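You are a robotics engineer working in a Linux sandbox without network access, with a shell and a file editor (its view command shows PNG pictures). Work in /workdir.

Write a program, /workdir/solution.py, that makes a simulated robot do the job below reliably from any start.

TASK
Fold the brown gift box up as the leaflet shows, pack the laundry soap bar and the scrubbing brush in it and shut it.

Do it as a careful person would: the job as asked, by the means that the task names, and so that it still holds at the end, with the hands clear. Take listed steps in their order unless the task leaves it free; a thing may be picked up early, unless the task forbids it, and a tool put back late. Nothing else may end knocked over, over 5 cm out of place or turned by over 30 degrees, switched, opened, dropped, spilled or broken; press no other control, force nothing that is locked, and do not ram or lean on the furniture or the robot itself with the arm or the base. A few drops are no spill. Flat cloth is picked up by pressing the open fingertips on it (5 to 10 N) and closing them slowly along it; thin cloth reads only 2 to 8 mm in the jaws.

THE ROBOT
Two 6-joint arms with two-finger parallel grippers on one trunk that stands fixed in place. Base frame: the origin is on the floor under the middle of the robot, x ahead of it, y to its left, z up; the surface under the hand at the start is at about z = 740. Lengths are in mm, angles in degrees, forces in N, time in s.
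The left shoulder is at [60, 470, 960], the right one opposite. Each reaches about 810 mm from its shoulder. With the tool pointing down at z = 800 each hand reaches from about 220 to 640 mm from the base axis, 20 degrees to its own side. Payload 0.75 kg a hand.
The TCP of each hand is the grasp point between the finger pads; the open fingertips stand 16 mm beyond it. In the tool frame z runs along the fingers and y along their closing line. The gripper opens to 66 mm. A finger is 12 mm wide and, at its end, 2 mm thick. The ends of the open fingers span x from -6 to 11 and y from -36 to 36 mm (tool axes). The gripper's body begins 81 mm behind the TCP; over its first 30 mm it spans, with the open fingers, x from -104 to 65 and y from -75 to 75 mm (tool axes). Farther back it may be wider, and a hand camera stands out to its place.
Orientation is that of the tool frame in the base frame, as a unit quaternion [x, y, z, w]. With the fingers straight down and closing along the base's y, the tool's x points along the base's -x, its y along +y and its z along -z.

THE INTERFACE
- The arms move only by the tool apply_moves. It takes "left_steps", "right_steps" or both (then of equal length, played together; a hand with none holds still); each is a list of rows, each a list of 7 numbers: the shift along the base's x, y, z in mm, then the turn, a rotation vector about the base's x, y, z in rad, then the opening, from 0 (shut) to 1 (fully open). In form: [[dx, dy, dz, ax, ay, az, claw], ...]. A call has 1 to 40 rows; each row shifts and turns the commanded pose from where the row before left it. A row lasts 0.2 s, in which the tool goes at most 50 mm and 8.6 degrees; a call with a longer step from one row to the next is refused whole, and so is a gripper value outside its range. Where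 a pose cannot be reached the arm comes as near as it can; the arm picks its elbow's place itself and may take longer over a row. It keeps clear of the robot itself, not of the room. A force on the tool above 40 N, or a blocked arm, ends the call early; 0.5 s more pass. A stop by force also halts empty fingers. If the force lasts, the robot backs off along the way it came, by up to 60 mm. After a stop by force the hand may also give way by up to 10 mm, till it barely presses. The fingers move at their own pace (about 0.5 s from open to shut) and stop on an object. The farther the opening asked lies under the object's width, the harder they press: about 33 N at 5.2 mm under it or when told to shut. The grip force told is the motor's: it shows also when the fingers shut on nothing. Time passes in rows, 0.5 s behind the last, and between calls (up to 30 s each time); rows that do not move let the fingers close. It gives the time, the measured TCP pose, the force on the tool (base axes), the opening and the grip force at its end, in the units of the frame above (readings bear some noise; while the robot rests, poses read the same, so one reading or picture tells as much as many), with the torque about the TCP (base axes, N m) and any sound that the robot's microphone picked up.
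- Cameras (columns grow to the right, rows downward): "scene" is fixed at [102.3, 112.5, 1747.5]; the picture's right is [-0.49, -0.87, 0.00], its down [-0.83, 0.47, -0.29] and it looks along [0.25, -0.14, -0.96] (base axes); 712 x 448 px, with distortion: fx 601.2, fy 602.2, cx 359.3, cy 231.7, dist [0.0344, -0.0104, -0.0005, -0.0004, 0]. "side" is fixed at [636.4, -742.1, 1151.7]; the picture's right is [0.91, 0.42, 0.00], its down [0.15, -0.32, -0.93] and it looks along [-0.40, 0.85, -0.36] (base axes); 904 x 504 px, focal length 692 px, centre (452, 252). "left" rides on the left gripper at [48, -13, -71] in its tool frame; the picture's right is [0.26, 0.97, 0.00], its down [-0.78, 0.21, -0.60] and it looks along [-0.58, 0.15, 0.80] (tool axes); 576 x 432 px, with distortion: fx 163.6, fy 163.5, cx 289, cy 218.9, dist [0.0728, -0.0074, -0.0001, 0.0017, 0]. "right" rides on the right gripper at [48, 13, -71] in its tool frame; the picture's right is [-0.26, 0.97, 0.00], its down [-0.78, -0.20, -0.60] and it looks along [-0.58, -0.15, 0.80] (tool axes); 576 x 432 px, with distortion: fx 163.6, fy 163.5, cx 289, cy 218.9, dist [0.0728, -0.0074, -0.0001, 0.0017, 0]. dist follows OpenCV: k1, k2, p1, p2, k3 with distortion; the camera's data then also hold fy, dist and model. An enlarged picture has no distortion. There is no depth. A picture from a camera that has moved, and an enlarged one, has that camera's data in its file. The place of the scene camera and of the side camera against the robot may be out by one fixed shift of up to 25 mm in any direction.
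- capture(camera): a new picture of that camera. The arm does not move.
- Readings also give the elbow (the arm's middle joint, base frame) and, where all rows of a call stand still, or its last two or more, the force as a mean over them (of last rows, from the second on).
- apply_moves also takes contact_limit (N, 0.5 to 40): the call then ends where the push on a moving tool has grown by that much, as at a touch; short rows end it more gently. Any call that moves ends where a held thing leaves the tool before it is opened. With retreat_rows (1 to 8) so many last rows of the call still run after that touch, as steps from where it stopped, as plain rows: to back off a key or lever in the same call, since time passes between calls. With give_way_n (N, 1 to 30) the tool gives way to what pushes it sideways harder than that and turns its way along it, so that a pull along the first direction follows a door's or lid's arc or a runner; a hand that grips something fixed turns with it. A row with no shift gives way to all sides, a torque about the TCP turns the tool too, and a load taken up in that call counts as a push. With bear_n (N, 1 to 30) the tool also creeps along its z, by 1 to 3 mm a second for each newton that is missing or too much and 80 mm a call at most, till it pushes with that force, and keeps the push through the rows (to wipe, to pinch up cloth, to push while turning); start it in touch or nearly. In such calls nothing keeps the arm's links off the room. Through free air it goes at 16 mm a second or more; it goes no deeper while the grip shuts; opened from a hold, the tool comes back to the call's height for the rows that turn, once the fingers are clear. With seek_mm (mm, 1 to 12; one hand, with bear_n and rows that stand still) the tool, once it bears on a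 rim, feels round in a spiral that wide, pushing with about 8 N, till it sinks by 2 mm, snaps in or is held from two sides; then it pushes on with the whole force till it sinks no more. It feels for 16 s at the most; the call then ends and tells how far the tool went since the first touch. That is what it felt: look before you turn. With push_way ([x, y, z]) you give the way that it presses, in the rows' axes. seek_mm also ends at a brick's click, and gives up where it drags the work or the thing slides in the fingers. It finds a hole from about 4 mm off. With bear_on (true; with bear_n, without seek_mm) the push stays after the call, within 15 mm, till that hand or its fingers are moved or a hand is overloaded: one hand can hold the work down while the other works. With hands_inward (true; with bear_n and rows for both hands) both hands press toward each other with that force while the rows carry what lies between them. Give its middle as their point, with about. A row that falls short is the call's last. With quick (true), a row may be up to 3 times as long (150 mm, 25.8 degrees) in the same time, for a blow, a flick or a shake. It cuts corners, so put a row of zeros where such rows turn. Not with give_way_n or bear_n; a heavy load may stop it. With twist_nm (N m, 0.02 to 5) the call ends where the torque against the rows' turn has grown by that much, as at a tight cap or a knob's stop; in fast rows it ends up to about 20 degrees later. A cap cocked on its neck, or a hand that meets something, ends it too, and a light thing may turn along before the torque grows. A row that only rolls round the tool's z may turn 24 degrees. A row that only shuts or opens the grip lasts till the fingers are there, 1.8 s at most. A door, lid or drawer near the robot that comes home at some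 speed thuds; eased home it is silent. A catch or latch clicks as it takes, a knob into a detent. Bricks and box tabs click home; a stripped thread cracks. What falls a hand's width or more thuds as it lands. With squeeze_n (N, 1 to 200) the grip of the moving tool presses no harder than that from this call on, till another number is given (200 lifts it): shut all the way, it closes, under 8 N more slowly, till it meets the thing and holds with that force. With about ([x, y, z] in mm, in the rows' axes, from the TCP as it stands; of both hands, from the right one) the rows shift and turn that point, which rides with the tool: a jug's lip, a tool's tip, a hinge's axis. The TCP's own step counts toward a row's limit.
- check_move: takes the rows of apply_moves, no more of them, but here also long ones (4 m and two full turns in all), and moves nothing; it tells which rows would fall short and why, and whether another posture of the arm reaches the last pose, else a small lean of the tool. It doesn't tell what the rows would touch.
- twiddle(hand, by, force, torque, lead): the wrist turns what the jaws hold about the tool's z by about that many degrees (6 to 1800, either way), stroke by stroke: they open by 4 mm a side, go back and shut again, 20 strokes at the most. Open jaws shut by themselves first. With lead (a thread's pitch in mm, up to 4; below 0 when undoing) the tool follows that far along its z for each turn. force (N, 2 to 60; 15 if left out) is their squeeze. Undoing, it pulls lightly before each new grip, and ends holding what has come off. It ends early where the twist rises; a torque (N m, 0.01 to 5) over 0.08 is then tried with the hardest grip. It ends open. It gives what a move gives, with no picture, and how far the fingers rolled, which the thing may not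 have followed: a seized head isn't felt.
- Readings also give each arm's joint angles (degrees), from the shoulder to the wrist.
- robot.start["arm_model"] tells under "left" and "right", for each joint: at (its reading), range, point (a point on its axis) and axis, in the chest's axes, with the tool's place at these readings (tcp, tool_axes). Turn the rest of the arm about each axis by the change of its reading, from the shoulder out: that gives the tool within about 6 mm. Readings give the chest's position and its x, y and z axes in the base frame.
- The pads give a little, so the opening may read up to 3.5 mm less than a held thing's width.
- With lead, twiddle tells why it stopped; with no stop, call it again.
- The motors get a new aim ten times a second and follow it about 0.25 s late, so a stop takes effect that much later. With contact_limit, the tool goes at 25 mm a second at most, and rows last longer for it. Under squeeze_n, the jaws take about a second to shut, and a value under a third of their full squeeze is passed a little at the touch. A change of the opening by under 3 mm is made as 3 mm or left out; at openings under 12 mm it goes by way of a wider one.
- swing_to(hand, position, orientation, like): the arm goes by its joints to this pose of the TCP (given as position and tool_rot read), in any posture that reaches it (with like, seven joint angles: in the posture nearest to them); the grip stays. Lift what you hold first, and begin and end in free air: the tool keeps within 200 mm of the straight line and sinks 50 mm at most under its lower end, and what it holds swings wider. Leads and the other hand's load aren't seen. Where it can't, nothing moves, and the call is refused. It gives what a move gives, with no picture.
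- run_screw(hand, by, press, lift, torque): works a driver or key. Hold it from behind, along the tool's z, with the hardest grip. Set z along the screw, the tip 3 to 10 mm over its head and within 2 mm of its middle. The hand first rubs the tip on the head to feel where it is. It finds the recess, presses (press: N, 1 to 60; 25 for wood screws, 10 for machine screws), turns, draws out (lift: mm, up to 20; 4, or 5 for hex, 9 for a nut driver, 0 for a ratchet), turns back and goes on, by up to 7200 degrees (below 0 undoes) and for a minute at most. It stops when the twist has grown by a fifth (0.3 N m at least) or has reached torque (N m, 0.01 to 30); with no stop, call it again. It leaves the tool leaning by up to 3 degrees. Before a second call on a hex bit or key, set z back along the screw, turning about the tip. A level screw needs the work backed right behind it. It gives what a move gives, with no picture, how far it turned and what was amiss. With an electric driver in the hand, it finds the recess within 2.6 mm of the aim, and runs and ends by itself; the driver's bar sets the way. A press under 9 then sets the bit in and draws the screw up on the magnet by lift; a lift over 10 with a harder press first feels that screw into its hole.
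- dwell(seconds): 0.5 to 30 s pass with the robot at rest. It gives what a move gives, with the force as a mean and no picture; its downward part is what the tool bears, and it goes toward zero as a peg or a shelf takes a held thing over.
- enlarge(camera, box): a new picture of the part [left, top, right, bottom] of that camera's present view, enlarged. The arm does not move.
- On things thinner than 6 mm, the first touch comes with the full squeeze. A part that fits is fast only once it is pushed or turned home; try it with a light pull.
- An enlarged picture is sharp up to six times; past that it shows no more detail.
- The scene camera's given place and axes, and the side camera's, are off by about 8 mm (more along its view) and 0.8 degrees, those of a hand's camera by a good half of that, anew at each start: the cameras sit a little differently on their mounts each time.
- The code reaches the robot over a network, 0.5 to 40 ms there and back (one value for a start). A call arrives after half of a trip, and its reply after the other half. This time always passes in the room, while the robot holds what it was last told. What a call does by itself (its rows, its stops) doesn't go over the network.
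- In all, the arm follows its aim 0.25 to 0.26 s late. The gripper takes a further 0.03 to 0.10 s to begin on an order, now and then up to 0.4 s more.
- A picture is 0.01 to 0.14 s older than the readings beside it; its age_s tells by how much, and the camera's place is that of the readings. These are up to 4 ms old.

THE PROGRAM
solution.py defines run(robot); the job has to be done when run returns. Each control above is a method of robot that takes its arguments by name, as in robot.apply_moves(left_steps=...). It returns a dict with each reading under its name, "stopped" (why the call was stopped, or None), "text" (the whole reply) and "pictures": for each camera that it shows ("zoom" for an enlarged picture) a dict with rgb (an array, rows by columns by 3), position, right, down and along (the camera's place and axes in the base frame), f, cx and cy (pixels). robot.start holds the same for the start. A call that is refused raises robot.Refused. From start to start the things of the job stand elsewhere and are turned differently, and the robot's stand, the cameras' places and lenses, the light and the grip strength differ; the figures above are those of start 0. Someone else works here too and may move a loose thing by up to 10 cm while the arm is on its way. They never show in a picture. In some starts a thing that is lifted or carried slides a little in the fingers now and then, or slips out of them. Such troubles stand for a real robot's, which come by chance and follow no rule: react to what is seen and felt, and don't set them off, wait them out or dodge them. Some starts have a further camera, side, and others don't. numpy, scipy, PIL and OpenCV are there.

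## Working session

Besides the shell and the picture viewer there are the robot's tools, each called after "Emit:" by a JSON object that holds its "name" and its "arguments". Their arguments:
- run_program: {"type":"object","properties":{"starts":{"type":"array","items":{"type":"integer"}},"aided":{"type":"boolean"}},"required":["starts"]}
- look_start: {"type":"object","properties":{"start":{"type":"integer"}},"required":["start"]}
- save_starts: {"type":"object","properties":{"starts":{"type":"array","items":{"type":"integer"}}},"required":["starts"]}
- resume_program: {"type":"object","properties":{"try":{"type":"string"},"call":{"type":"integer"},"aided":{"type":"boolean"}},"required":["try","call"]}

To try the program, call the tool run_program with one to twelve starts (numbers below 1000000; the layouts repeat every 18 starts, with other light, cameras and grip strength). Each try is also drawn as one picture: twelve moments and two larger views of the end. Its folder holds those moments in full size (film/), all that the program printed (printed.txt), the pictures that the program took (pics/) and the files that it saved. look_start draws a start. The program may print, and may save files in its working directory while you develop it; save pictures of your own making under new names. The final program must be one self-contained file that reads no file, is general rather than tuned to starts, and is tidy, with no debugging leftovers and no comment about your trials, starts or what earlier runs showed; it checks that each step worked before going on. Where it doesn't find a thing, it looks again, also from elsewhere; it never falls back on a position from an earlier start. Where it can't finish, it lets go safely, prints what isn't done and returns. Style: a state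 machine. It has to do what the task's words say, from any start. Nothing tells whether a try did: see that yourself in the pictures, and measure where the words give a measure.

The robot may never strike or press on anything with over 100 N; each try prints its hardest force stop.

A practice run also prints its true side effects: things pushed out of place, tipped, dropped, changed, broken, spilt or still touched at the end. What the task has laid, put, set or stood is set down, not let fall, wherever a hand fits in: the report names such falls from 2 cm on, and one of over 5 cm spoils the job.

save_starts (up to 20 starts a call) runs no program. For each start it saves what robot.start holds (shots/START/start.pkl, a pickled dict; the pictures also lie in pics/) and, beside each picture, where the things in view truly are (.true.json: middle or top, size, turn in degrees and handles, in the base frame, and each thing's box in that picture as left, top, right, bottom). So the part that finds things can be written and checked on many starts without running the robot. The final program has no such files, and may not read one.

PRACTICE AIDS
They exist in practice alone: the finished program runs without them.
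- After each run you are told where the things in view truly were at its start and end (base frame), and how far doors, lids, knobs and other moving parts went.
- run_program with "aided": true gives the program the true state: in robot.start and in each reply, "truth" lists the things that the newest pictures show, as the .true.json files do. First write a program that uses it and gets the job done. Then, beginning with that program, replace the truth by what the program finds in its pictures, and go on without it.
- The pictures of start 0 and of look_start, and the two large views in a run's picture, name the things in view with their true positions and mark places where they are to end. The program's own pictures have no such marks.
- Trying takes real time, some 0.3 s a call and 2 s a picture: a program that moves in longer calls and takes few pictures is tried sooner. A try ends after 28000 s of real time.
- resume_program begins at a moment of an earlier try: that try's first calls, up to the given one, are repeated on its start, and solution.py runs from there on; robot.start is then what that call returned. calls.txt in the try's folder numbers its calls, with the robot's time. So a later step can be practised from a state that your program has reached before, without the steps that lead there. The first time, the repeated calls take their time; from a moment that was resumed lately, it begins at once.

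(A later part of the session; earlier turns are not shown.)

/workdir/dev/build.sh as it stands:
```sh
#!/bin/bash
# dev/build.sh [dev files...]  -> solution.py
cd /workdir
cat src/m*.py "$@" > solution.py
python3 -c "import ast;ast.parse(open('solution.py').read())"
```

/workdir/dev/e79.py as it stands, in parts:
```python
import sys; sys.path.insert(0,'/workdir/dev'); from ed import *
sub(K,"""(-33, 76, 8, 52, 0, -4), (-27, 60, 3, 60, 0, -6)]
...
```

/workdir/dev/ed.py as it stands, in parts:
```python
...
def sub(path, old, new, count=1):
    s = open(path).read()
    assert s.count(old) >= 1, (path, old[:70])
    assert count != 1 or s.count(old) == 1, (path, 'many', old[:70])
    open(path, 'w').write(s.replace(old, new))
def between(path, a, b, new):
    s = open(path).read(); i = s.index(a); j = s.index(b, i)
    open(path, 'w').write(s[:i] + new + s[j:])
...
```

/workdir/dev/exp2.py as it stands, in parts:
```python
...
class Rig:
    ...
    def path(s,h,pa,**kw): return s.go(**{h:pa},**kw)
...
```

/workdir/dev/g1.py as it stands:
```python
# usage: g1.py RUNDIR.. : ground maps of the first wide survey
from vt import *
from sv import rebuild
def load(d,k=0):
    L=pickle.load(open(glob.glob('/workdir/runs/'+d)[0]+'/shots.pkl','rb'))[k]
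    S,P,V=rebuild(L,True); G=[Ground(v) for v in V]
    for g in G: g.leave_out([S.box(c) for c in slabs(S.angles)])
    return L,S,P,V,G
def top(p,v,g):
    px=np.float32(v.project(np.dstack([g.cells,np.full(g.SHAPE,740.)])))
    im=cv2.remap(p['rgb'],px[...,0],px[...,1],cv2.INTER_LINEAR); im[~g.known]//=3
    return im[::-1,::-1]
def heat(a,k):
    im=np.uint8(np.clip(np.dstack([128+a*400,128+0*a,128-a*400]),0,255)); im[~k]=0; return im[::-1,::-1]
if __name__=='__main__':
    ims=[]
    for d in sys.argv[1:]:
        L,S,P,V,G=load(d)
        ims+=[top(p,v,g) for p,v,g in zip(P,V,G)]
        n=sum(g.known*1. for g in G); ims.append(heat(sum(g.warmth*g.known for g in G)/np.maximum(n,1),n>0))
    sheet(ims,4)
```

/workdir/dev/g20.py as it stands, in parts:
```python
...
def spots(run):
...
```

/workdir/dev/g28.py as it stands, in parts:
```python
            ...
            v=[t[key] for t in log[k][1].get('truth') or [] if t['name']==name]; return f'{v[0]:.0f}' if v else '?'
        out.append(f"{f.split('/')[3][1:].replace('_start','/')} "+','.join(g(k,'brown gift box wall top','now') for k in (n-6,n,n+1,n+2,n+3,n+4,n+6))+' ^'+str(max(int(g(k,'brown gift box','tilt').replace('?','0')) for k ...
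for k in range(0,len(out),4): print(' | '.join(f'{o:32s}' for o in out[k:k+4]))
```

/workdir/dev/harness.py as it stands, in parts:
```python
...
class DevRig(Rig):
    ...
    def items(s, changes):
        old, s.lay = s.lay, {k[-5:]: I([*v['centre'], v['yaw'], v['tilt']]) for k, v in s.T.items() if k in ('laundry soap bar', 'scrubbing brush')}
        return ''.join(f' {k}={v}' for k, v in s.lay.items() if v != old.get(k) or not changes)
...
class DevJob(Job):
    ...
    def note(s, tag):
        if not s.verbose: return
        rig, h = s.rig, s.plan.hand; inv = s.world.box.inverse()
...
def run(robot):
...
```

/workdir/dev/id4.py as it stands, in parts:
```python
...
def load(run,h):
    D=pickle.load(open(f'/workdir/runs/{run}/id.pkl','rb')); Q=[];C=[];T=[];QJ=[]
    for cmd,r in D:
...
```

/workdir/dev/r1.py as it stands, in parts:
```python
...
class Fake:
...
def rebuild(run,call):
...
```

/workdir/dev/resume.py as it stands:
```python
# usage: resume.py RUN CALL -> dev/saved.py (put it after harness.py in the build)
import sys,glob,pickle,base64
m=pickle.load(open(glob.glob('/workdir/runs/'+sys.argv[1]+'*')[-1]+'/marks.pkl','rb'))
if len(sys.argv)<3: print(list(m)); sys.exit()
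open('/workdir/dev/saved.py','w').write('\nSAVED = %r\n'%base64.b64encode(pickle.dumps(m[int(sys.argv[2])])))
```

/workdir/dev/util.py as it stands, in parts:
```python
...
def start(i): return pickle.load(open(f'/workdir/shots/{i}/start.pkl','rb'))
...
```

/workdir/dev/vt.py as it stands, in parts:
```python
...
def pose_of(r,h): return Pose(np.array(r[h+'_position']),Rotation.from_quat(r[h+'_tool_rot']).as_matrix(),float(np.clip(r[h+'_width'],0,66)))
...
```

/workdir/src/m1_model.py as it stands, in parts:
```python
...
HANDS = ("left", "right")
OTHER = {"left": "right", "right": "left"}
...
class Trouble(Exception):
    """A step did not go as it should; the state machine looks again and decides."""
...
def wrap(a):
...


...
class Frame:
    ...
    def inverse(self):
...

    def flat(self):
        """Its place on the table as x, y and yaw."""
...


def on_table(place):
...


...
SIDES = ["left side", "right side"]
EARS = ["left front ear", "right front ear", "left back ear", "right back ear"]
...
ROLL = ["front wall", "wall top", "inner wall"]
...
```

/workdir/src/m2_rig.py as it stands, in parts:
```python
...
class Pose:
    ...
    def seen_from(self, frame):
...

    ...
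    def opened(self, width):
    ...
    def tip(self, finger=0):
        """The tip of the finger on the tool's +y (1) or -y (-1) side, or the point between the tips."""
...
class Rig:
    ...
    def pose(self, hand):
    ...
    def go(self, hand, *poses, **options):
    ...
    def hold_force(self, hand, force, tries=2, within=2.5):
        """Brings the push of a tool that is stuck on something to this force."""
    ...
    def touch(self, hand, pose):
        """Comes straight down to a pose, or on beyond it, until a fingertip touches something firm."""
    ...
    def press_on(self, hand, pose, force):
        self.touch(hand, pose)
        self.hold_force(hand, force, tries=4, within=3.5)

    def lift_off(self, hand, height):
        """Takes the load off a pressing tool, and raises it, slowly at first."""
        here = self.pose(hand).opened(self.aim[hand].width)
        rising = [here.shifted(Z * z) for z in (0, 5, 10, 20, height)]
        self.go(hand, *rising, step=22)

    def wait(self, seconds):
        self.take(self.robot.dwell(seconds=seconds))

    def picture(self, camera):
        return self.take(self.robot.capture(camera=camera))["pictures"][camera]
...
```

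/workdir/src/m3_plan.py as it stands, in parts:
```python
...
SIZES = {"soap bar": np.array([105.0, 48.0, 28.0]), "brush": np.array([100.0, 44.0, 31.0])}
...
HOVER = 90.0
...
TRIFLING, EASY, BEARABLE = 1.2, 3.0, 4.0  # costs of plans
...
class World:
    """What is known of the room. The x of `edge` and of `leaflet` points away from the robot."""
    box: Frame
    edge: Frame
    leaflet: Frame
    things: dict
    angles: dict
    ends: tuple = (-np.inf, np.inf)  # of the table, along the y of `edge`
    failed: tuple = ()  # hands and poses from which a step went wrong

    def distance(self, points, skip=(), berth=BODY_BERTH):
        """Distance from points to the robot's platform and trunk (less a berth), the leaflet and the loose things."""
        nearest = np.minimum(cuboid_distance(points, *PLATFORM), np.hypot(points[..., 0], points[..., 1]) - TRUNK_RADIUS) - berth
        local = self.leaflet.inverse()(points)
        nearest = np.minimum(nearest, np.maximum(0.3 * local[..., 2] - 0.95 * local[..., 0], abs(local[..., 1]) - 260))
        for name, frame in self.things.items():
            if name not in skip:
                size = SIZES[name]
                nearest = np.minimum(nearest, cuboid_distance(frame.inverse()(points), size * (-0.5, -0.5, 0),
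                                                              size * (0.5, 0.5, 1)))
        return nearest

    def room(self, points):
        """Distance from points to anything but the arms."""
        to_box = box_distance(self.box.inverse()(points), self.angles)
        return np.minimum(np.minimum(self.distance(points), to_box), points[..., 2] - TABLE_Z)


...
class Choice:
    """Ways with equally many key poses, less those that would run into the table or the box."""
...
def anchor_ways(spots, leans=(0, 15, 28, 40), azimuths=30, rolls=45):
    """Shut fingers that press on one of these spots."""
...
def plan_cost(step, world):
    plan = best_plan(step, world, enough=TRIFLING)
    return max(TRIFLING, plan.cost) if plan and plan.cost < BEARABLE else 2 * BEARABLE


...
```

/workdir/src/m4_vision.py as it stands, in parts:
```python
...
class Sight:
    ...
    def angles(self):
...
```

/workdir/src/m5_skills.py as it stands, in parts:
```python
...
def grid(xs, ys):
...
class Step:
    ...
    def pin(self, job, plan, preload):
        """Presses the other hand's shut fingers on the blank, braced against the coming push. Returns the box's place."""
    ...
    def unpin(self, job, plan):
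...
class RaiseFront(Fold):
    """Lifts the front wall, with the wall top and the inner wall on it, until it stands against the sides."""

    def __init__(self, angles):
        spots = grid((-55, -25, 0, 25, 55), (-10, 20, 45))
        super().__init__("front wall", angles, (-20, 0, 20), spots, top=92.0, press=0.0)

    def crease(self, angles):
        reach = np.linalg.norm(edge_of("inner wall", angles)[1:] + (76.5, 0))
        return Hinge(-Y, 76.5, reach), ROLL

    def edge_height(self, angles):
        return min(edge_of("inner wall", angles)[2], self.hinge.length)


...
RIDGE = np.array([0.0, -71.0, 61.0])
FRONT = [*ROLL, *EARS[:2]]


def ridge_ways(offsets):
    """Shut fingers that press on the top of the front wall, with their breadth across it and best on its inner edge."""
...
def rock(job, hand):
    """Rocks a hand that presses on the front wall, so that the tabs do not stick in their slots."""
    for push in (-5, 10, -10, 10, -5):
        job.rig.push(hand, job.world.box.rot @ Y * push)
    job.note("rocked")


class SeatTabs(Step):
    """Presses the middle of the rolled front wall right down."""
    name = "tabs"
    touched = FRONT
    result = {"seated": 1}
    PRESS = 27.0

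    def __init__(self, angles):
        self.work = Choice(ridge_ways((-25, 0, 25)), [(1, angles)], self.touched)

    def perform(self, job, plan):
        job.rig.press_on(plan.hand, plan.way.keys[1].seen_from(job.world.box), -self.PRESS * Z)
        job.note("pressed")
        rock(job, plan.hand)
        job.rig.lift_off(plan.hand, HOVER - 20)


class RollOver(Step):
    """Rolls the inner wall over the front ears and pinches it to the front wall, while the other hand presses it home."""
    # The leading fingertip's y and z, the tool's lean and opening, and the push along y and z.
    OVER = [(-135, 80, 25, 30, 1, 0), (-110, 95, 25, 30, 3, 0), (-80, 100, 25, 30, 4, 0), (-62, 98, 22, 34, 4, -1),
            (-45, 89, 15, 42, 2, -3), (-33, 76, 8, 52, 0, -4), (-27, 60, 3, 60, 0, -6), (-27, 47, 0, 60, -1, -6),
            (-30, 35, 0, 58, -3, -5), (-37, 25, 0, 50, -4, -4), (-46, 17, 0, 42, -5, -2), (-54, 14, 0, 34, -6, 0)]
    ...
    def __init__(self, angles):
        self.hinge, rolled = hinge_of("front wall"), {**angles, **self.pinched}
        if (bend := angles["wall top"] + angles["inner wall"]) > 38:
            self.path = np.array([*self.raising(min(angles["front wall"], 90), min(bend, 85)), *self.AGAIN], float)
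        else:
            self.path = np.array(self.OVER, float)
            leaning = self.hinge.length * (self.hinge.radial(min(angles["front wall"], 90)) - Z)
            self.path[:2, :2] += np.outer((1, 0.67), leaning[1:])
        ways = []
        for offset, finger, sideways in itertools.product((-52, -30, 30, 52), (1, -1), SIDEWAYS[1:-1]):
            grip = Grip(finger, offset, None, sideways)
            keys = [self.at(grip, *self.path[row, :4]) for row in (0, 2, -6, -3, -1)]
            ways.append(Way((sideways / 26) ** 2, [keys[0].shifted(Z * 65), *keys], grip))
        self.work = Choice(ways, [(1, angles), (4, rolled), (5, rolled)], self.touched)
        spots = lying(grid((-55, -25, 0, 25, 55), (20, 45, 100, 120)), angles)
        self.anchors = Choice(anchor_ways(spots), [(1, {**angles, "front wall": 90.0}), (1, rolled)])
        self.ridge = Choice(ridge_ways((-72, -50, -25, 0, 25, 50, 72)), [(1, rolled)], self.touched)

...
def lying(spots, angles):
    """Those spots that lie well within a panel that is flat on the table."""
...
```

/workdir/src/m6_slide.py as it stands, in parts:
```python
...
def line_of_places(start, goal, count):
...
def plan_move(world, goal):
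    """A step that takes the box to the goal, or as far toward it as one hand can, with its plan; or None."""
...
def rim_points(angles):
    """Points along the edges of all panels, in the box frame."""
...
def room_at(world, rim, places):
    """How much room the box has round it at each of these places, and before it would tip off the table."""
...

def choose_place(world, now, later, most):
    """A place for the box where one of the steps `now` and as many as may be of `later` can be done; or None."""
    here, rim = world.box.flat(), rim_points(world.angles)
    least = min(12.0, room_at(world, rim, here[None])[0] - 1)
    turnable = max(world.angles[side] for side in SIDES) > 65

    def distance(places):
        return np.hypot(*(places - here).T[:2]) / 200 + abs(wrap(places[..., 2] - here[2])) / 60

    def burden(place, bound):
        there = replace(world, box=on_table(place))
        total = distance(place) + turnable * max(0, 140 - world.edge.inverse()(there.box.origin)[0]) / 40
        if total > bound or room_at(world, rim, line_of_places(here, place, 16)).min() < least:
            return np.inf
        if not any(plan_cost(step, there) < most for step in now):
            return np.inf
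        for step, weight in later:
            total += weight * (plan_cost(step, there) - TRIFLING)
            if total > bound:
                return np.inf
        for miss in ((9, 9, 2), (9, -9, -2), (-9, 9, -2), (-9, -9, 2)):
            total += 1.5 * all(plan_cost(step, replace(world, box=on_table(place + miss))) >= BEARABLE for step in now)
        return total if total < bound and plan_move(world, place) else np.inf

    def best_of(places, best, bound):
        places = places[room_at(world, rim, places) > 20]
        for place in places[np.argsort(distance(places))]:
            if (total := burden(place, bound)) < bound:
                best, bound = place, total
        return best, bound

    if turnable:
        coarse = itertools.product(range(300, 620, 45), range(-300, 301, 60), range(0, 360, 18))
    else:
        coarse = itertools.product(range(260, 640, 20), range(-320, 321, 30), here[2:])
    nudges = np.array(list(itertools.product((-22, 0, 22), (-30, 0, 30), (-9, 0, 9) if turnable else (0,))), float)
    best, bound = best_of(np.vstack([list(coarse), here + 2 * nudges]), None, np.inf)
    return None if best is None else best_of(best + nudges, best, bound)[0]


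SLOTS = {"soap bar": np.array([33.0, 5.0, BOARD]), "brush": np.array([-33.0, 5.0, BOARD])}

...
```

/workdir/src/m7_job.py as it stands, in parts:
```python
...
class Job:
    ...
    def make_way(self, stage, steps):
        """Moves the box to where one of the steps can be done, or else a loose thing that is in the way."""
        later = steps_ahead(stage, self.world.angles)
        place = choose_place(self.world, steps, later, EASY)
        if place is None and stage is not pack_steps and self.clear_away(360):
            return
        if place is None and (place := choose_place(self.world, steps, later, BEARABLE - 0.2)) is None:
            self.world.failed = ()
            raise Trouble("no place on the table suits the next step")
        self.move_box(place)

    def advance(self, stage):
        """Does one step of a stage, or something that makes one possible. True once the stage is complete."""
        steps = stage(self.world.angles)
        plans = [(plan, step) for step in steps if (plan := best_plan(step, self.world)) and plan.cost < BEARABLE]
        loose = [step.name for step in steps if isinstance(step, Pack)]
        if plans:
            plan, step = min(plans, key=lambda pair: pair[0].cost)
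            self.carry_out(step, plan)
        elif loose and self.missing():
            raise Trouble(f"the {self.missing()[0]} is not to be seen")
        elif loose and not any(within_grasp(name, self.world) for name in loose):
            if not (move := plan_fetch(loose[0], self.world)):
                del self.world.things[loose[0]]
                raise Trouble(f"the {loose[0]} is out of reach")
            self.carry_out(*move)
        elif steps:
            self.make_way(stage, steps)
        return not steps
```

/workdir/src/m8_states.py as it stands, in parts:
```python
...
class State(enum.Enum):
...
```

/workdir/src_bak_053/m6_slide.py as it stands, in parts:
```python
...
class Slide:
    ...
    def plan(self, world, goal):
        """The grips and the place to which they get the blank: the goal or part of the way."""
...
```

```bash
cd /workdir && cat > dev/g31.py <<'EOF'
# displacement of the fingertip during press_on
from vt import *
import glob,re,collections
out=collections.defaultdict(list)
for d in sorted(glob.glob('/workdir/runs/0[78][157]_start*')):
    if '071' in d: continue
    log=pickle.load(open(d+'/log.pkl','rb')); T={}
    txt=open(d+'/printed.txt').read().split('\n'); kinds=[]; last=0
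    for l in txt:
        if m:=re.search(r'#(\d+) ',l): last=int(m[1])
        if l.startswith('== ') and 'Move' not in l: kinds.append((last,l.split()[1]))
    kind=lambda k:[n for c,n in kinds if c<k][-1]
    for h in HANDS:
        k=2
        while k<len(log)-6:
            ok=lambda i:'left_position' in log[i][1] and h in log[i][0]
            if ok(k) and ok(k-1) and ok(k+1):
                da=log[k][0][h][0]-log[k-1][0][h][0]; same=np.allclose(log[k][0][h][1],log[k-1][0][h][1],atol=0.06)
                nxt=log[k+1][0][h][0]-log[k][0][h][0]
                fz=[log[i][1][h+'_force'][2] for i in (k-1,k,k+1)]
                if same and -16<da[2]<-3 and np.hypot(*da[:2])<8 and fz[0]<6.5 and fz[1]>2.5 and fz[2]-fz[1]>2.5 and abs(nxt[2]+4)>1e-3 and nxt[2]<-1 and np.allclose(log[k+1][0][OTHER[h]][0],log[k][0][OTHER[h]][0],atol=1e-3):
                    t0=pose_of(log[k][1],h).tip(); tr=[]; j=k+1
                    while j<=k+4 and ok(j) and np.linalg.norm(log[j][0][h][0]-log[j-1][0][h][0])>0.3 and log[j][1]['t']-log[j-1][1]['t']<1.0 and log[j][1]['t']-log[j-1][1]['t']>0.4:
                        tr.append(pose_of(log[j][1],h).tip()-t0); j+=1
                    if tr: out[kind(k)+(' ridge' if t0[2]>790 else '')].append((max(np.hypot(*v[:2]) for v in tr),min(v[2] for v in tr),d[-11:],k,len(tr)))
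                    k=j+3; continue
            k+=1
for n,v in out.items():
    a=np.array([x[:2] for x in v]); print(n,len(v),'side',np.percentile(a[:,0],(50,90,99,100)).round(1),'drop',np.percentile(-a[:,1],(50,90,99,100)).round(1),[(x[2],x[3],round(x[0])) for x in sorted(v)[-3:]])
EOF
cd dev && timeout 550 python3 g31.py
```

```text
Nick 212 side [0.7 1.4 1.9 3.1] drop [1.9 2.7 3.4 3.6] [('075_start58', 503, 2), ('077_start74', 425, 2), ('081_start74', 474, 3)]
Drag 9 side [0.1 0.3 0.4 0.5] drop [0.  0.1 0.1 0.1] [('075_start61', 33, 0), ('081_start76', 8, 0), ('075_start61', 51, 0)]
Fold 281 side [0.4 2.4 8.1 9.1] drop [ 0.3  4.5 11.8 14.8] [('077_start72', 51, 9), ('077_start69', 49, 9), ('077_start72', 77, 9)]
TuckEar 161 side [0.3 0.7 1.3 2. ] drop [0.2 0.5 0.9 1.1] [('075_start58', 264, 1), ('077_start72', 248, 1), ('081_start77', 265, 2)]
StandSide 68 side [0.4 0.8 1.3 1.4] drop [0.2 0.4 0.6 0.7] [('075_start62', 346, 1), ('081_start87', 279, 1), ('077_start66', 337, 1)]
SeatTabs ridge 32 side [ 0.9  1.4 25.5 35.9] drop [ 0.4  1.  19.9 28.2] [('077_start63', 537, 2), ('077_start71', 536, 2), ('081_start99', 526, 36)]
RaiseBack 30 side [0.3 0.8 1.3 1.3] drop [0.4 0.5 0.8 0.8] [('075_start58', 692, 1), ('081_start86', 737, 1), ('075_start56', 724, 1)]
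ShutLid ridge 53 side [0.6 1.4 2.5 3.1] drop [0.3 1.1 3.7 4.8] [('077_start68', 859, 2), ('077_start70', 691, 2), ('075_start59', 687, 3)]
Fetch 16 side [ 0.6  1.  12.5 14.4] drop [0.2 0.5 0.7 0.8] [('077_start63', 790, 1), ('081_start89', 40, 1), ('075_start63', 793, 14)]
RaiseFront 32 side [0.4 1.  1.3 1.4] drop [0.2 0.5 0.9 0.9] [('077_start71', 467, 1), ('077_start85', 391, 1), ('075_start64', 413, 1)]
RollOver 44 side [ 0.3  1.1  8.3 12.5] drop [0.2 0.4 7.1 8.6] [('077_start70', 378, 2), ('077_start86', 484, 3), ('077_start91', 488, 13)]
RollOver ridge 35 side [0.4 1.6 5.6 6.8] drop [0.3 2.3 5.2 5.9] [('075_start73', 454, 2), ('077_start85', 452, 3), ('077_start63', 449, 7)]
```

```bash
cd /workdir && cat > dev/g32.py <<'EOF'
# displacement of the ridge presser in the box frame, from touch to lift-off
from vt import *
import glob,re,collections
for d in sorted(glob.glob('/workdir/runs/0[78][157]_start*')):
    if '071' in d: continue
    log=pickle.load(open(d+'/log.pkl','rb')); T={}
    txt=open(d+'/printed.txt').read().split('\n'); kinds=[]; last=0
    for l in txt:
        if m:=re.search(r'#(\d+) ',l): last=int(m[1])
        if l.startswith('== ') and 'Move' not in l: kinds.append((last,l.split()[1]))
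    kind=lambda k:([n for c,n in kinds if c<k] or [''])[-1]
    st={}; row=[]
    for k,(aim,r) in enumerate(log):
        for t in r.get('truth') or []: T[t['name'].replace('brown gift box ','')]=t
        if 'left_position' not in r or kind(k) not in('SeatTabs','RollOver'): continue
        B=T['brown gift box']
        for h in HANDS:
            p=pose_of(r,h); fz=r[h+'_force'][2]
            if h not in st and fz>4 and p.width<2 and 792<p.tip()[2]<825:
                inv=on_table([*B['centre'][:2],B['yaw']]).inverse(); st[h]=(inv,[inv(p.tip())],[B['tilt']],[fz],T['wall top']['now'])
            elif h in st and fz>4: st[h][1].append(st[h][0](p.tip())); st[h][2].append(B['tilt']); st[h][3].append(fz)
            elif h in st:
                inv,P,tl,F,w0=st.pop(h); P=np.array(P)-P[0]
                if max(F)>15: row.append(f"{kind(k)[0]} y{P[:,1].min():.0f}..{P[:,1].max():.0f} x{abs(P[:,0]).max():.0f} z{P[:,2].min():.0f} ^{max(tl)} wt{w0:.0f}>{T['wall top']['now']:.0f}")
    print(d[-11:],' | '.join(row))
EOF
cd dev && timeout 550 python3 g32.py
```

```text
075_start56 R y-3..1 x2 z-7 ^2 wt71>95 | S y-0..1 x0 z-0 ^0 wt95>94
075_start57 R y-3..1 x1 z-6 ^1 wt72>95 | S y-1..0 x0 z-0 ^1 wt95>95
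075_start58 R y-0..9 x6 z-15 ^0 wt70>90 | S y-1..0 x0 z-0 ^1 wt90>92
075_start59 R y-2..1 x0 z-2 ^2 wt72>92 | S y-1..0 x0 z-0 ^0 wt92>92
075_start60 R y-1..0 x1 z-2 ^0 wt70>88 | S y-2..1 x1 z-0 ^2 wt88>93
075_start61 R y-0..1 x1 z-3 ^0 wt70>94 | S y-2..0 x0 z-1 ^1 wt94>94
075_start62 R y-2..0 x1 z-3 ^1 wt71>95 | S y-1..1 x0 z-1 ^0 wt95>94
075_start63 R y-6..0 x26 z-29 ^39 wt73>80 | S y-1..0 x0 z-2 ^0 wt80>91
075_start64 R y-1..1 x0 z-3 ^3 wt72>95 | S y-1..1 x0 z-1 ^0 wt95>94
075_start65 R y-0..1 x0 z-3 ^1 wt73>95 | S y-8..1 x0 z-1 ^7 wt95>94
075_start67 R y-0..1 x1 z-3 ^0 wt71>88 | S y-1..0 x0 z-1 ^0 wt88>91
075_start73 R y-0..5 x12 z-23 ^36 wt71>91 | S y0..1 x0 z-0 ^0 wt91>91
077_start63 R y-5..0 x10 z-10 ^0 wt71>78 | R y-1..1 x0 z-2 ^0 wt80>94 | S y-2..1 x1 z0 ^2 wt94>94
077_start66 R y-1..1 x1 z-3 ^1 wt71>94 | S y-0..1 x1 z-0 ^0 wt94>94
077_start68 R y-1..8 x2 z-12 ^0 wt73>94 | S y-2..1 x1 z-0 ^2 wt94>94
077_start69 R y-0..1 x0 z-3 ^0 wt70>94 | S y0..2 x1 z-1 ^0 wt94>94
077_start70 R y-1..1 x0 z-3 ^0 wt71>95 | S y-1..0 x0 z-0 ^0 wt94>94
077_start71 R y-1..0 x0 z-3 ^0 wt71>95 | S y-3..0 x0 z-0 ^4 wt95>95
077_start72 R y-1..2 x0 z-2 ^2 wt74>94 | S y0..2 x0 z-0 ^0 wt94>94
077_start74 R y-1..0 x0 z-3 ^1 wt72>95 | S y-0..1 x0 z-0 ^0 wt95>94
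077_start81 R y-3..0 x6 z-10 ^0 wt71>76 | R y-0..2 x1 z-2 ^1 wt79>94 | S y-0..1 x0 z-0 ^0 wt94>94
077_start85 R y-1..4 x1 z-5 ^0 wt72>95 | S y-0..1 x0 z-1 ^0 wt95>94
077_start86 R y-6..0 x26 z-25 ^30 wt71>76
077_start91 R y-1..1 x5 z-0 ^0 wt6>16
081_start72 R y-1..0 x0 z-2 ^0 wt71>87 | S y-0..1 x0 z-1 ^0 wt87>91
081_start74 R y0..1 x0 z-2 ^0 wt72>87 | S y-0..1 x0 z-1 ^0 wt87>91
081_start76 R y-1..1 x2 z-3 ^1 wt71>94 | S y-1..1 x0 z-0 ^1 wt94>94
081_start77 R y0..1 x0 z-1 ^0 wt71>84 | S y-0..1 x0 z-1 ^0 wt84>92
081_start78 R y-0..1 x2 z-2 ^0 wt70>86
081_start80 R y0..1 x0 z-2 ^0 wt71>89 | S y-1..0 x0 z-1 ^0 wt89>92
081_start83 R y-1..0 x1 z-3 ^1 wt72>88 | S y-1..0 x0 z-1 ^0 wt88>91
081_start86 R y0..4 x1 z-4 ^0 wt71>84 | S y-1..1 x0 z-1 ^0 wt84>90
081_start87 R y-2..0 x1 z-2 ^0 wt72>90 | S y0..1 x0 z-1 ^0 wt90>91
081_start89 R y-1..1 x1 z-2 ^0 wt71>88 | S y-1..0 x1 z-0 ^0 wt88>92
081_start91 
081_start99 R y-2..0 x1 z-6 ^7 wt71>87 | S y-9..0 x5 z-4 ^11 wt87>92
```

```bash
cd /workdir && cp -r src src_bak_081 && cat > dev/e82.py <<'EOF'
import sys; sys.path.insert(0,'/workdir/dev'); from ed import *
sub(R, '''        self.touch(hand, pose)
        self.hold_force(hand, force, tries=4, within=3.5)
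''', '''        self.touch(hand, pose)
        spot = self.pose(hand).tip()
        for _ in range(4):
            self.hold_force(hand, force, tries=1, within=3.5)
            self.check_footing(hand, spot)

    def check_footing(self, hand, spot):
        """Takes the load off at once if a pressing fingertip has left its spot."""
        here = self.pose(hand)
        if np.linalg.norm(here.tip() - spot) > 8:
            self.go(hand, here.opened(self.aim[hand].width))
            raise Trouble("what the finger pressed on gave way")
''')
sub(K, '''    for push in (-5, 10, -10, 10, -5):
        job.rig.push(hand, job.world.box.rot @ Y * push)
''', '''    spot = job.rig.pose(hand).tip()
    for push in (-5, 10, -10, 10, -5):
        job.rig.push(hand, job.world.box.rot @ Y * push)
        job.rig.check_footing(hand, spot)
''')
sub(K, '''    """Presses the middle of the rolled front wall right down."""
''', '''    """Presses the middle of the rolled front wall right down. Unless it is pinned, the box tips over under that press."""
''')
sub(K, '''        self.work = Choice(ridge_ways((-25, 0, 25)), [(1, angles)], self.touched)

    def perform(self, job, plan):
        job.rig.press_on(plan.hand, plan.way.keys[1].seen_from(job.world.box), -self.PRESS * Z)
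        job.note("pressed")
        rock(job, plan.hand)
        job.rig.lift_off(plan.hand, HOVER - 20)
''', '''        self.work = Choice(ridge_ways((-25, 0, 25)), [(1, angles)], self.touched)
        self.anchors = Choice(anchor_ways(lying(BEHIND, angles)), [(1, angles)])

    def anchor_cost(self, way, spots):
        return 0.5 * (spots[:, 1] > 76)

    def perform(self, job, plan):
        box = self.pin(job, plan, np.zeros(3))
        job.rig.press_on(plan.hand, plan.way.keys[1].seen_from(box), box.rot @ (0, 1.5, -self.PRESS))
        job.note("pressed")
        rock(job, plan.hand)
        job.rig.lift_off(plan.hand, HOVER - 20)
        self.unpin(job, plan)
''')
sub(K, '''FRONT = [*ROLL, *EARS[:2]]
''', '''FRONT = [*ROLL, *EARS[:2]]
BEHIND = grid((-55, -25, 0, 25, 55), (20, 45, 100, 120))
''')
sub(K, '''        spots = lying(grid((-55, -25, 0, 25, 55), (20, 45, 100, 120)), angles)
        self.anchors = Choice(anchor_ways(spots), [(1, {**angles, "front wall": 90.0}), (1, rolled)])
''', '''        self.anchors = Choice(anchor_ways(lying(BEHIND, angles)), [(1, {**angles, "front wall": 90.0}), (1, rolled)])
''')
sub(P, '''    failed: tuple = ()  # hands and poses from which a step went wrong
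''', '''    failed: tuple = ()  # hands and poses from which a step went wrong
    bearable: float = BEARABLE  # grows where the table is too cramped for a good plan
''')
sub(P, "plan.cost < BEARABLE else 2 * BEARABLE", "plan.cost < world.bearable else 2 * BEARABLE")
between(S, "def choose_place(world, now, later, most):", "SLOTS = {", '''def choose_place(world, now, later, most):
    """A place for the box where one of the steps `now` and as many as may be of `later` can be done; or None.

    On a cramped table the search is finer, and may give a place that is only on the way there.
    """
    here, rim = world.box.flat(), rim_points(world.angles)
    least = min(12.0, room_at(world, rim, here[None])[0] - 1)
    turnable, cramped = max(world.angles[side] for side in SIDES) > 65, world.bearable > BEARABLE

    def distance(places, start=here):
        return np.hypot(*(places - start).T[:2]) / 200 + abs(wrap(places[..., 2] - start[2])) / 60

    def roomy(places):
        return places[room_at(world, rim, places) > (16 if cramped else 20)]

    def is_free(start, goal, spare=0.0):
        return room_at(world, rim, line_of_places(start, goal, 16)).min() >= least + spare

    def first_leg(place):
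        """Where the box goes first on its way to a place, and what the detour costs."""
        if is_free(here, place):
            return place, 0.0
        detours = 1 + distance(vias) + distance(vias, place) - distance(place)
        return next(((vias[i], detours[i]) for i in np.argsort(detours) if is_free(vias[i], place, 3)), (None, np.inf))

    def burden(place, bound):
        there = replace(world, box=on_table(place))
        total = distance(place) + turnable * max(0, 140 - world.edge.inverse()(there.box.origin)[0]) / 40
        if total > bound or not (cramped or is_free(here, place)) or not any(plan_cost(step, there) < most for step in now):
            return np.inf
        leg, detour = first_leg(place)
        total += detour
        for step, weight in later:
            if total >= bound:
                return np.inf
            total += weight * (plan_cost(step, there) - TRIFLING)
        for miss in ((9, 9, 2), (9, -9, -2), (-9, 9, -2), (-9, -9, 2)) if total < bound else ():
            total += 1.5 * all(plan_cost(step, replace(world, box=on_table(place + miss))) >= world.bearable for step in now)
        return total if total < bound and plan_move(world, leg) else np.inf

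    def best_of(places, best, bound):
        for place in places[np.argsort(distance(places))]:
            if (total := burden(place, bound)) < bound:
                best, bound = place, total
        return best, bound

    spans = ((300, 620, 45), (-300, 301, 60), (0, 360, 18)) if turnable else ((260, 640, 20), (-320, 321, 30), (here[2], here[2] + 1, 9))
    coarse = np.array(list(itertools.product(*(np.arange(low, high, pitch / (1 + cramped)) for low, high, pitch in spans))))
    nudges = np.array(list(itertools.product((-22, 0, 22), (-30, 0, 30), (-9, 0, 9) if turnable else (0,))), float)
    places = roomy(np.vstack([coarse, here + 2 * nudges]))
    vias = places[[cramped and is_free(here, place) for place in places]]
    best, bound = best_of(places, None, np.inf)
    return None if best is None else first_leg(best_of(roomy(best + nudges / (1 + cramped)), best, bound)[0])[0]


''')
sub(J, '''choose_place(self.world, steps, later, BEARABLE - 0.2)) is None:
            self.world.failed = ()
''', '''choose_place(self.world, steps, later, self.world.bearable - 0.2)) is None:
            self.world.failed, self.world.bearable = (), min(self.world.bearable + 0.7, 1.8 * BEARABLE)
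''')
sub(J, "and plan.cost < BEARABLE]", "and plan.cost < self.world.bearable]")
sub(J, '''            self.make_way(stage, steps)
        return not steps''', '''            self.make_way(stage, steps)
        else:
            self.world.bearable = BEARABLE
        return not steps''')
EOF
cat dev/ed.py; python3 dev/e82.py && grep -n "SLOTS = " src/m6_slide.py && dev/build.sh dev/harness.py && cat dev/dry3.py
```

```text
import re
def sub(path, old, new, count=1):
    s = open(path).read()
    assert s.count(old) >= 1, (path, old[:70])
    assert count != 1 or s.count(old) == 1, (path, 'many', old[:70])
    open(path, 'w').write(s.replace(old, new))
def between(path, a, b, new):
    s = open(path).read(); i = s.index(a); j = s.index(b, i)
    open(path, 'w').write(s[:i] + new + s[j:])
R, P, K, S, J = ['/workdir/src/' + n for n in ('m2_rig.py', 'm3_plan.py', 'm5_skills.py', 'm6_slide.py', 'm7_job.py')]
V, M = '/workdir/src/m4_vision.py', '/workdir/src/m8_states.py'
207:SLOTS = {"soap bar": np.array([33.0, 5.0, BOARD]), "brush": np.array([-33.0, 5.0, BOARD])}
# usage: dry3.py starts.. : the state machine's plans, offline, on the rooms of run 067 (else rooms.pkl)
from g1 import *
import dry
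I=dry.I
class Dry(Job):
    def __init__(s,i):
        s.done={'tabs':0,'soap bar':0,'brush':0}; s.out=[]; s.G=None; s.load=None
        if glob.glob(f'/workdir/runs/067_start{i}'):
            L,S,P,V,G=load(f'067_start{i}'); near=S.box.flat(); e,ends=find_table(G); lf=find_leaflet(G,e,near)[1]
            s.world=World(S.box,e,lf,{},{**dict.fromkeys(CREASES,0.),**s.done},ends); print('corner',I(e((0,ends[0],0))[:2]),ends); s.G=Job.grounds(s,V)
            s.world.things={n:find_thing(n,s.G,near,700)[1] for n in SIZES}
        else: s.world=dry.world_of(i)
    def survey(s,wide=False): return None
    def grounds(s,v):
        for g in s.G: g.leave_out([f(block(n)) for n,f in s.world.things.items()])
        return s.G
    def carry_out(s,step,plan):
        w=s.world; tag=f"{type(step).__name__[0]}{''.join(x[0] for x in step.name.split())}{plan.cost:.0f}"
        w.angles={**w.angles,**step.result}
        if isinstance(step,Pack): del w.things[step.name]; s.done[step.name]=1
        elif isinstance(step,Transfer): w.things[step.name]=w.box@step.place; tag=f"Park-{step.name[:2]}({I(w.things[step.name].flat())}){plan.cost:.0f}"
        elif isinstance(step,Carry): w.box=on_table(step.places[-1]); tag=f'[C {I(w.box.flat())} {plan.cost:.0f}]'
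        elif isinstance(step,Drag) and step.name=='box': w.box=on_table(w.box.flat()+step.shift); tag=f'[D {I(w.box.flat())} {plan.cost:.0f}]'
        elif isinstance(step,Drag): w.things[step.name]=Frame(np.eye(3),step.shift)@w.things[step.name]; tag=f'Fetch-{step.name[:2]}({I(w.things[step.name].flat())}){plan.cost:.0f}'
        s.out.append(tag)
    def withdraw(s): pass
class M(Machine):
    MOST_TROUBLES=0
    def check(s): return s.onward()
    def note_trouble(s,e):
        super().note_trouble(e)
        if not isinstance(e,Trouble): raise e
if __name__=='__main__':
    for i in map(int,sys.argv[1:]):
        t=time.time(); j=Dry(i); m=M(j); m.state=m.task=State.CLEAR; m.run(); print(i,f'{time.time()-t:.0f}s',' '.join(j.out),flush=True)
```

```bash
cd /workdir && cat > dev/dry4.py <<'EOF'
# dry4.py RUN CALL STATE: dry run from a moment of a run
from dry3 import *
from r1 import rebuild
class D2(Dry):
    def __init__(s,run,call):
        _,s.world=rebuild(run,call); s.out=[]; s.load=None; s.done={k:s.world.angles[k] for k in ('tabs',*SIZES)}
    def look_for_missing(s): pass
class M2(M):
    MOST_TROUBLES=10
    def note_trouble(s,e): super().note_trouble(e); s.job.out.append(f'TROUBLE({str(e)[:12]},{time.process_time():.0f}s)')
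if __name__=='__main__':
    t=time.time(); j=D2(sys.argv[1],int(sys.argv[2])); m=M2(j); m.state=m.task=State[sys.argv[3]]; m.run(); print(f'{time.time()-t:.0f}s',' '.join(j.out),flush=True)
EOF
cd dev && (timeout 570 python3 dry4.py 081_start91 467 FRONT & timeout 570 python3 dry4.py 081_start99 522 FRONT; wait)
```

```text
The box is folded, packed and shut.
37s St0 Nlf0 Nllw1 [C 570,-90,45 0] Fllw1 Nrlw1 Frlw2 Flf3 [C 412,30,-18 1] Rbw2 Psb1 Fetch-br(584,-176,123)3 Pb3 Sl2
The box is folded, packed and shut.
137s TROUBLE(no place on ,6s) [C 412,120,-162 0] [C 412,120,-140 0] Riw4 St1 Nlf2 [C 547,150,144 0] Flf2 Nllw2 Fllw2 [C 615,90,90 1] Nrlw1 Frlw2 TROUBLE(no place on ,110s) [C 548,150,-153 2] [C 458,30,-72 0] Rbw2 Pb2 [C 520,-12,-160 1] [C 547,-30,162 1] Psb2 Sl2
```

```bash
cd /workdir && python3 dev/resume.py 081_start91 467 && dev/build.sh dev/harness.py dev/saved.py && python3 -c "import solution" && sed -i 's/    MOST_TROUBLES=0/    MOST_TROUBLES=4/; s/        if not isinstance(e,Trouble): raise e/        s.job.out.append("TROUBLE")\n        if not isinstance(e,Trouble): raise e/' dev/dry3.py && cp solution.py /tmp/sol_dry.py && (cd dev && nohup python3 dry3.py 1 2 9 14 17 13 11 0 3 4 5 6 7 8 10 12 15 16 > /tmp/dry82.txt 2>&1 &) ; sleep 5
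```

```text
(no output)
```

Emit:
{"name": "resume_program", "arguments": {"try": "081_start91", "call": 467, "aided": true}}

```text
start 91: the program ran to its end; ended at 1296 s after 428 calls; force stops 0; side effects: none; picture: runs/082_start91/film.png
truly, at the start (base frame, mm): brown gift box middle [353.0, 105.0, 741.0], turned 32.0 degrees; laundry soap bar middle [486.0, -139.0, 754.0], turned 98.0 degrees; brown gift box inside top [352.0, 107.0, 743.0], turned 32.0 degrees; scrubbing brush middle [595.0, -108.0, 755.0], turned -58.0 degrees; brown gift box back wall middle [297.0, 195.0, 741.0], turned to -0.0 degrees (shut 90.0, open 0.0); brown gift box left back ear middle [196.0, 129.0, 741.0], turned to 0.0 degrees (shut 90.0, open 0.0); brown gift box right back ear middle [400.0, 256.0, 741.0], turned to 0.0 degrees (shut 90.0, open 0.0); brown gift box lid middle [244.0, 280.0, 741.0], turned to 0.0 degrees (shut 90.0, open 0.0); brown gift box left side middle [251.0, 42.0, 741.0], turned to -0.0 degrees (shut 90.0, open 0.0); brown gift box right side middle [455.0, 169.0, 741.0], turned to -0.0 degrees (shut 90.0, open 0.0); brown gift box left lid wing middle [150.0, 225.0, 741.0], turned to 0.0 degrees (shut 90.0, open 0.0); brown gift box front wall middle [408.0, 16.0, 741.0], turned to -0.0 degrees (shut 90.0, open 0.0); brown gift box right lid wing middle [334.0, 340.0, 741.0], turned to 0.0 degrees (shut 90.0, open 0.0); brown gift box wall top middle [425.0, -11.0, 741.0], turned to -0.0 degrees (shut 90.0, open 0.0); brown gift box left front ear middle [305.0, -45.0, 741.0], turned to -0.0 degrees (shut 90.0, open 0.0); brown gift box right front ear middle [509.0, 82.0, 741.0], turned to -0.0 degrees (shut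 90.0, open 0.0)
truly, at the end (base frame, mm): brown gift box middle [537.0, -28.0, 741.0], turned 162.0 degrees; laundry soap bar middle [678.0, -254.0, 754.0], turned 18.0 degrees; brown gift box inside top [537.0, -29.0, 743.0], turned 162.0 degrees; scrubbing brush middle [570.0, -47.0, 758.0], turned 73.0 degrees; brown gift box left lid wing middle [563.0, -235.0, 813.0], turned to 90.2 degrees (shut 90.0, open 0.0); brown gift box lid flap middle [456.0, -283.0, 842.0], turned to 50.8 degrees (shut 90.0, open 0.0); brown gift box left back ear middle [575.0, -115.0, 770.0], turned to 92.3 degrees (shut 90.0, open 0.0); brown gift box lid middle [479.0, -214.0, 792.0], turned to -1.4 degrees (shut 90.0, open 0.0); brown gift box left side middle [625.0, -55.0, 770.0], turned to 89.3 degrees (shut 90.0, open 0.0); brown gift box back wall middle [506.0, -126.0, 753.0], turned to 23.7 degrees (shut 90.0, open 0.0); brown gift box right lid wing middle [399.0, -183.0, 813.0], turned to 94.3 degrees (shut 90.0, open 0.0); brown gift box right back ear middle [456.0, -76.0, 770.0], turned to 94.1 degrees (shut 90.0, open 0.0); brown gift box left front ear middle [619.0, 24.0, 770.0], turned to 89.6 degrees (shut 90.0, open 0.0); brown gift box wall top middle [560.0, 42.0, 799.0], turned to 89.2 degrees (shut 90.0, open 0.0); brown gift box inner wall middle [559.0, 39.0, 770.0], turned to 90.0 degrees (shut 90.0, open 0.0); brown gift box front wall middle [561.0, 46.0, 770.0], turned to 89.5 degrees (shut 90.0, open 0.0)
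truly, parts that move: brown gift box back wall turns from 90 (shut) to 0 (open) degrees: -0 at the start, -1.5 to 84.2 on the way, 23.7 at the end; brown gift box left back ear turns from 90 (shut) to 0 (open) degrees: 0 at the start, -29.4 to 172 on the way, 92.3 at the end; brown gift box right back ear turns from 90 (shut) to 0 (open) degrees: 0 at the start, -71.4 to 172 on the way, 94.1 at the end; brown gift box lid turns from 90 (shut) to 0 (open) degrees: 0 at the start, -5.5 to 10.4 on the way, -1.4 at the end; brown gift box left side turns from 90 (shut) to 0 (open) degrees: -0 at the start, -0 to 149.3 on the way, 89.3 at the end; brown gift box right side turns from 90 (shut) to 0 (open) degrees: -0 at the start, -0 to 160.6 on the way, 89.1 at the end; brown gift box left lid wing turns from 90 (shut) to 0 (open) degrees: 0 at the start, 0 to 172 on the way, 90.2 at the end; brown gift box front wall turns from 90 (shut) to 0 (open) degrees: -0 at the start, -0.1 to 90.5 on the way, 89.5 at the end
```

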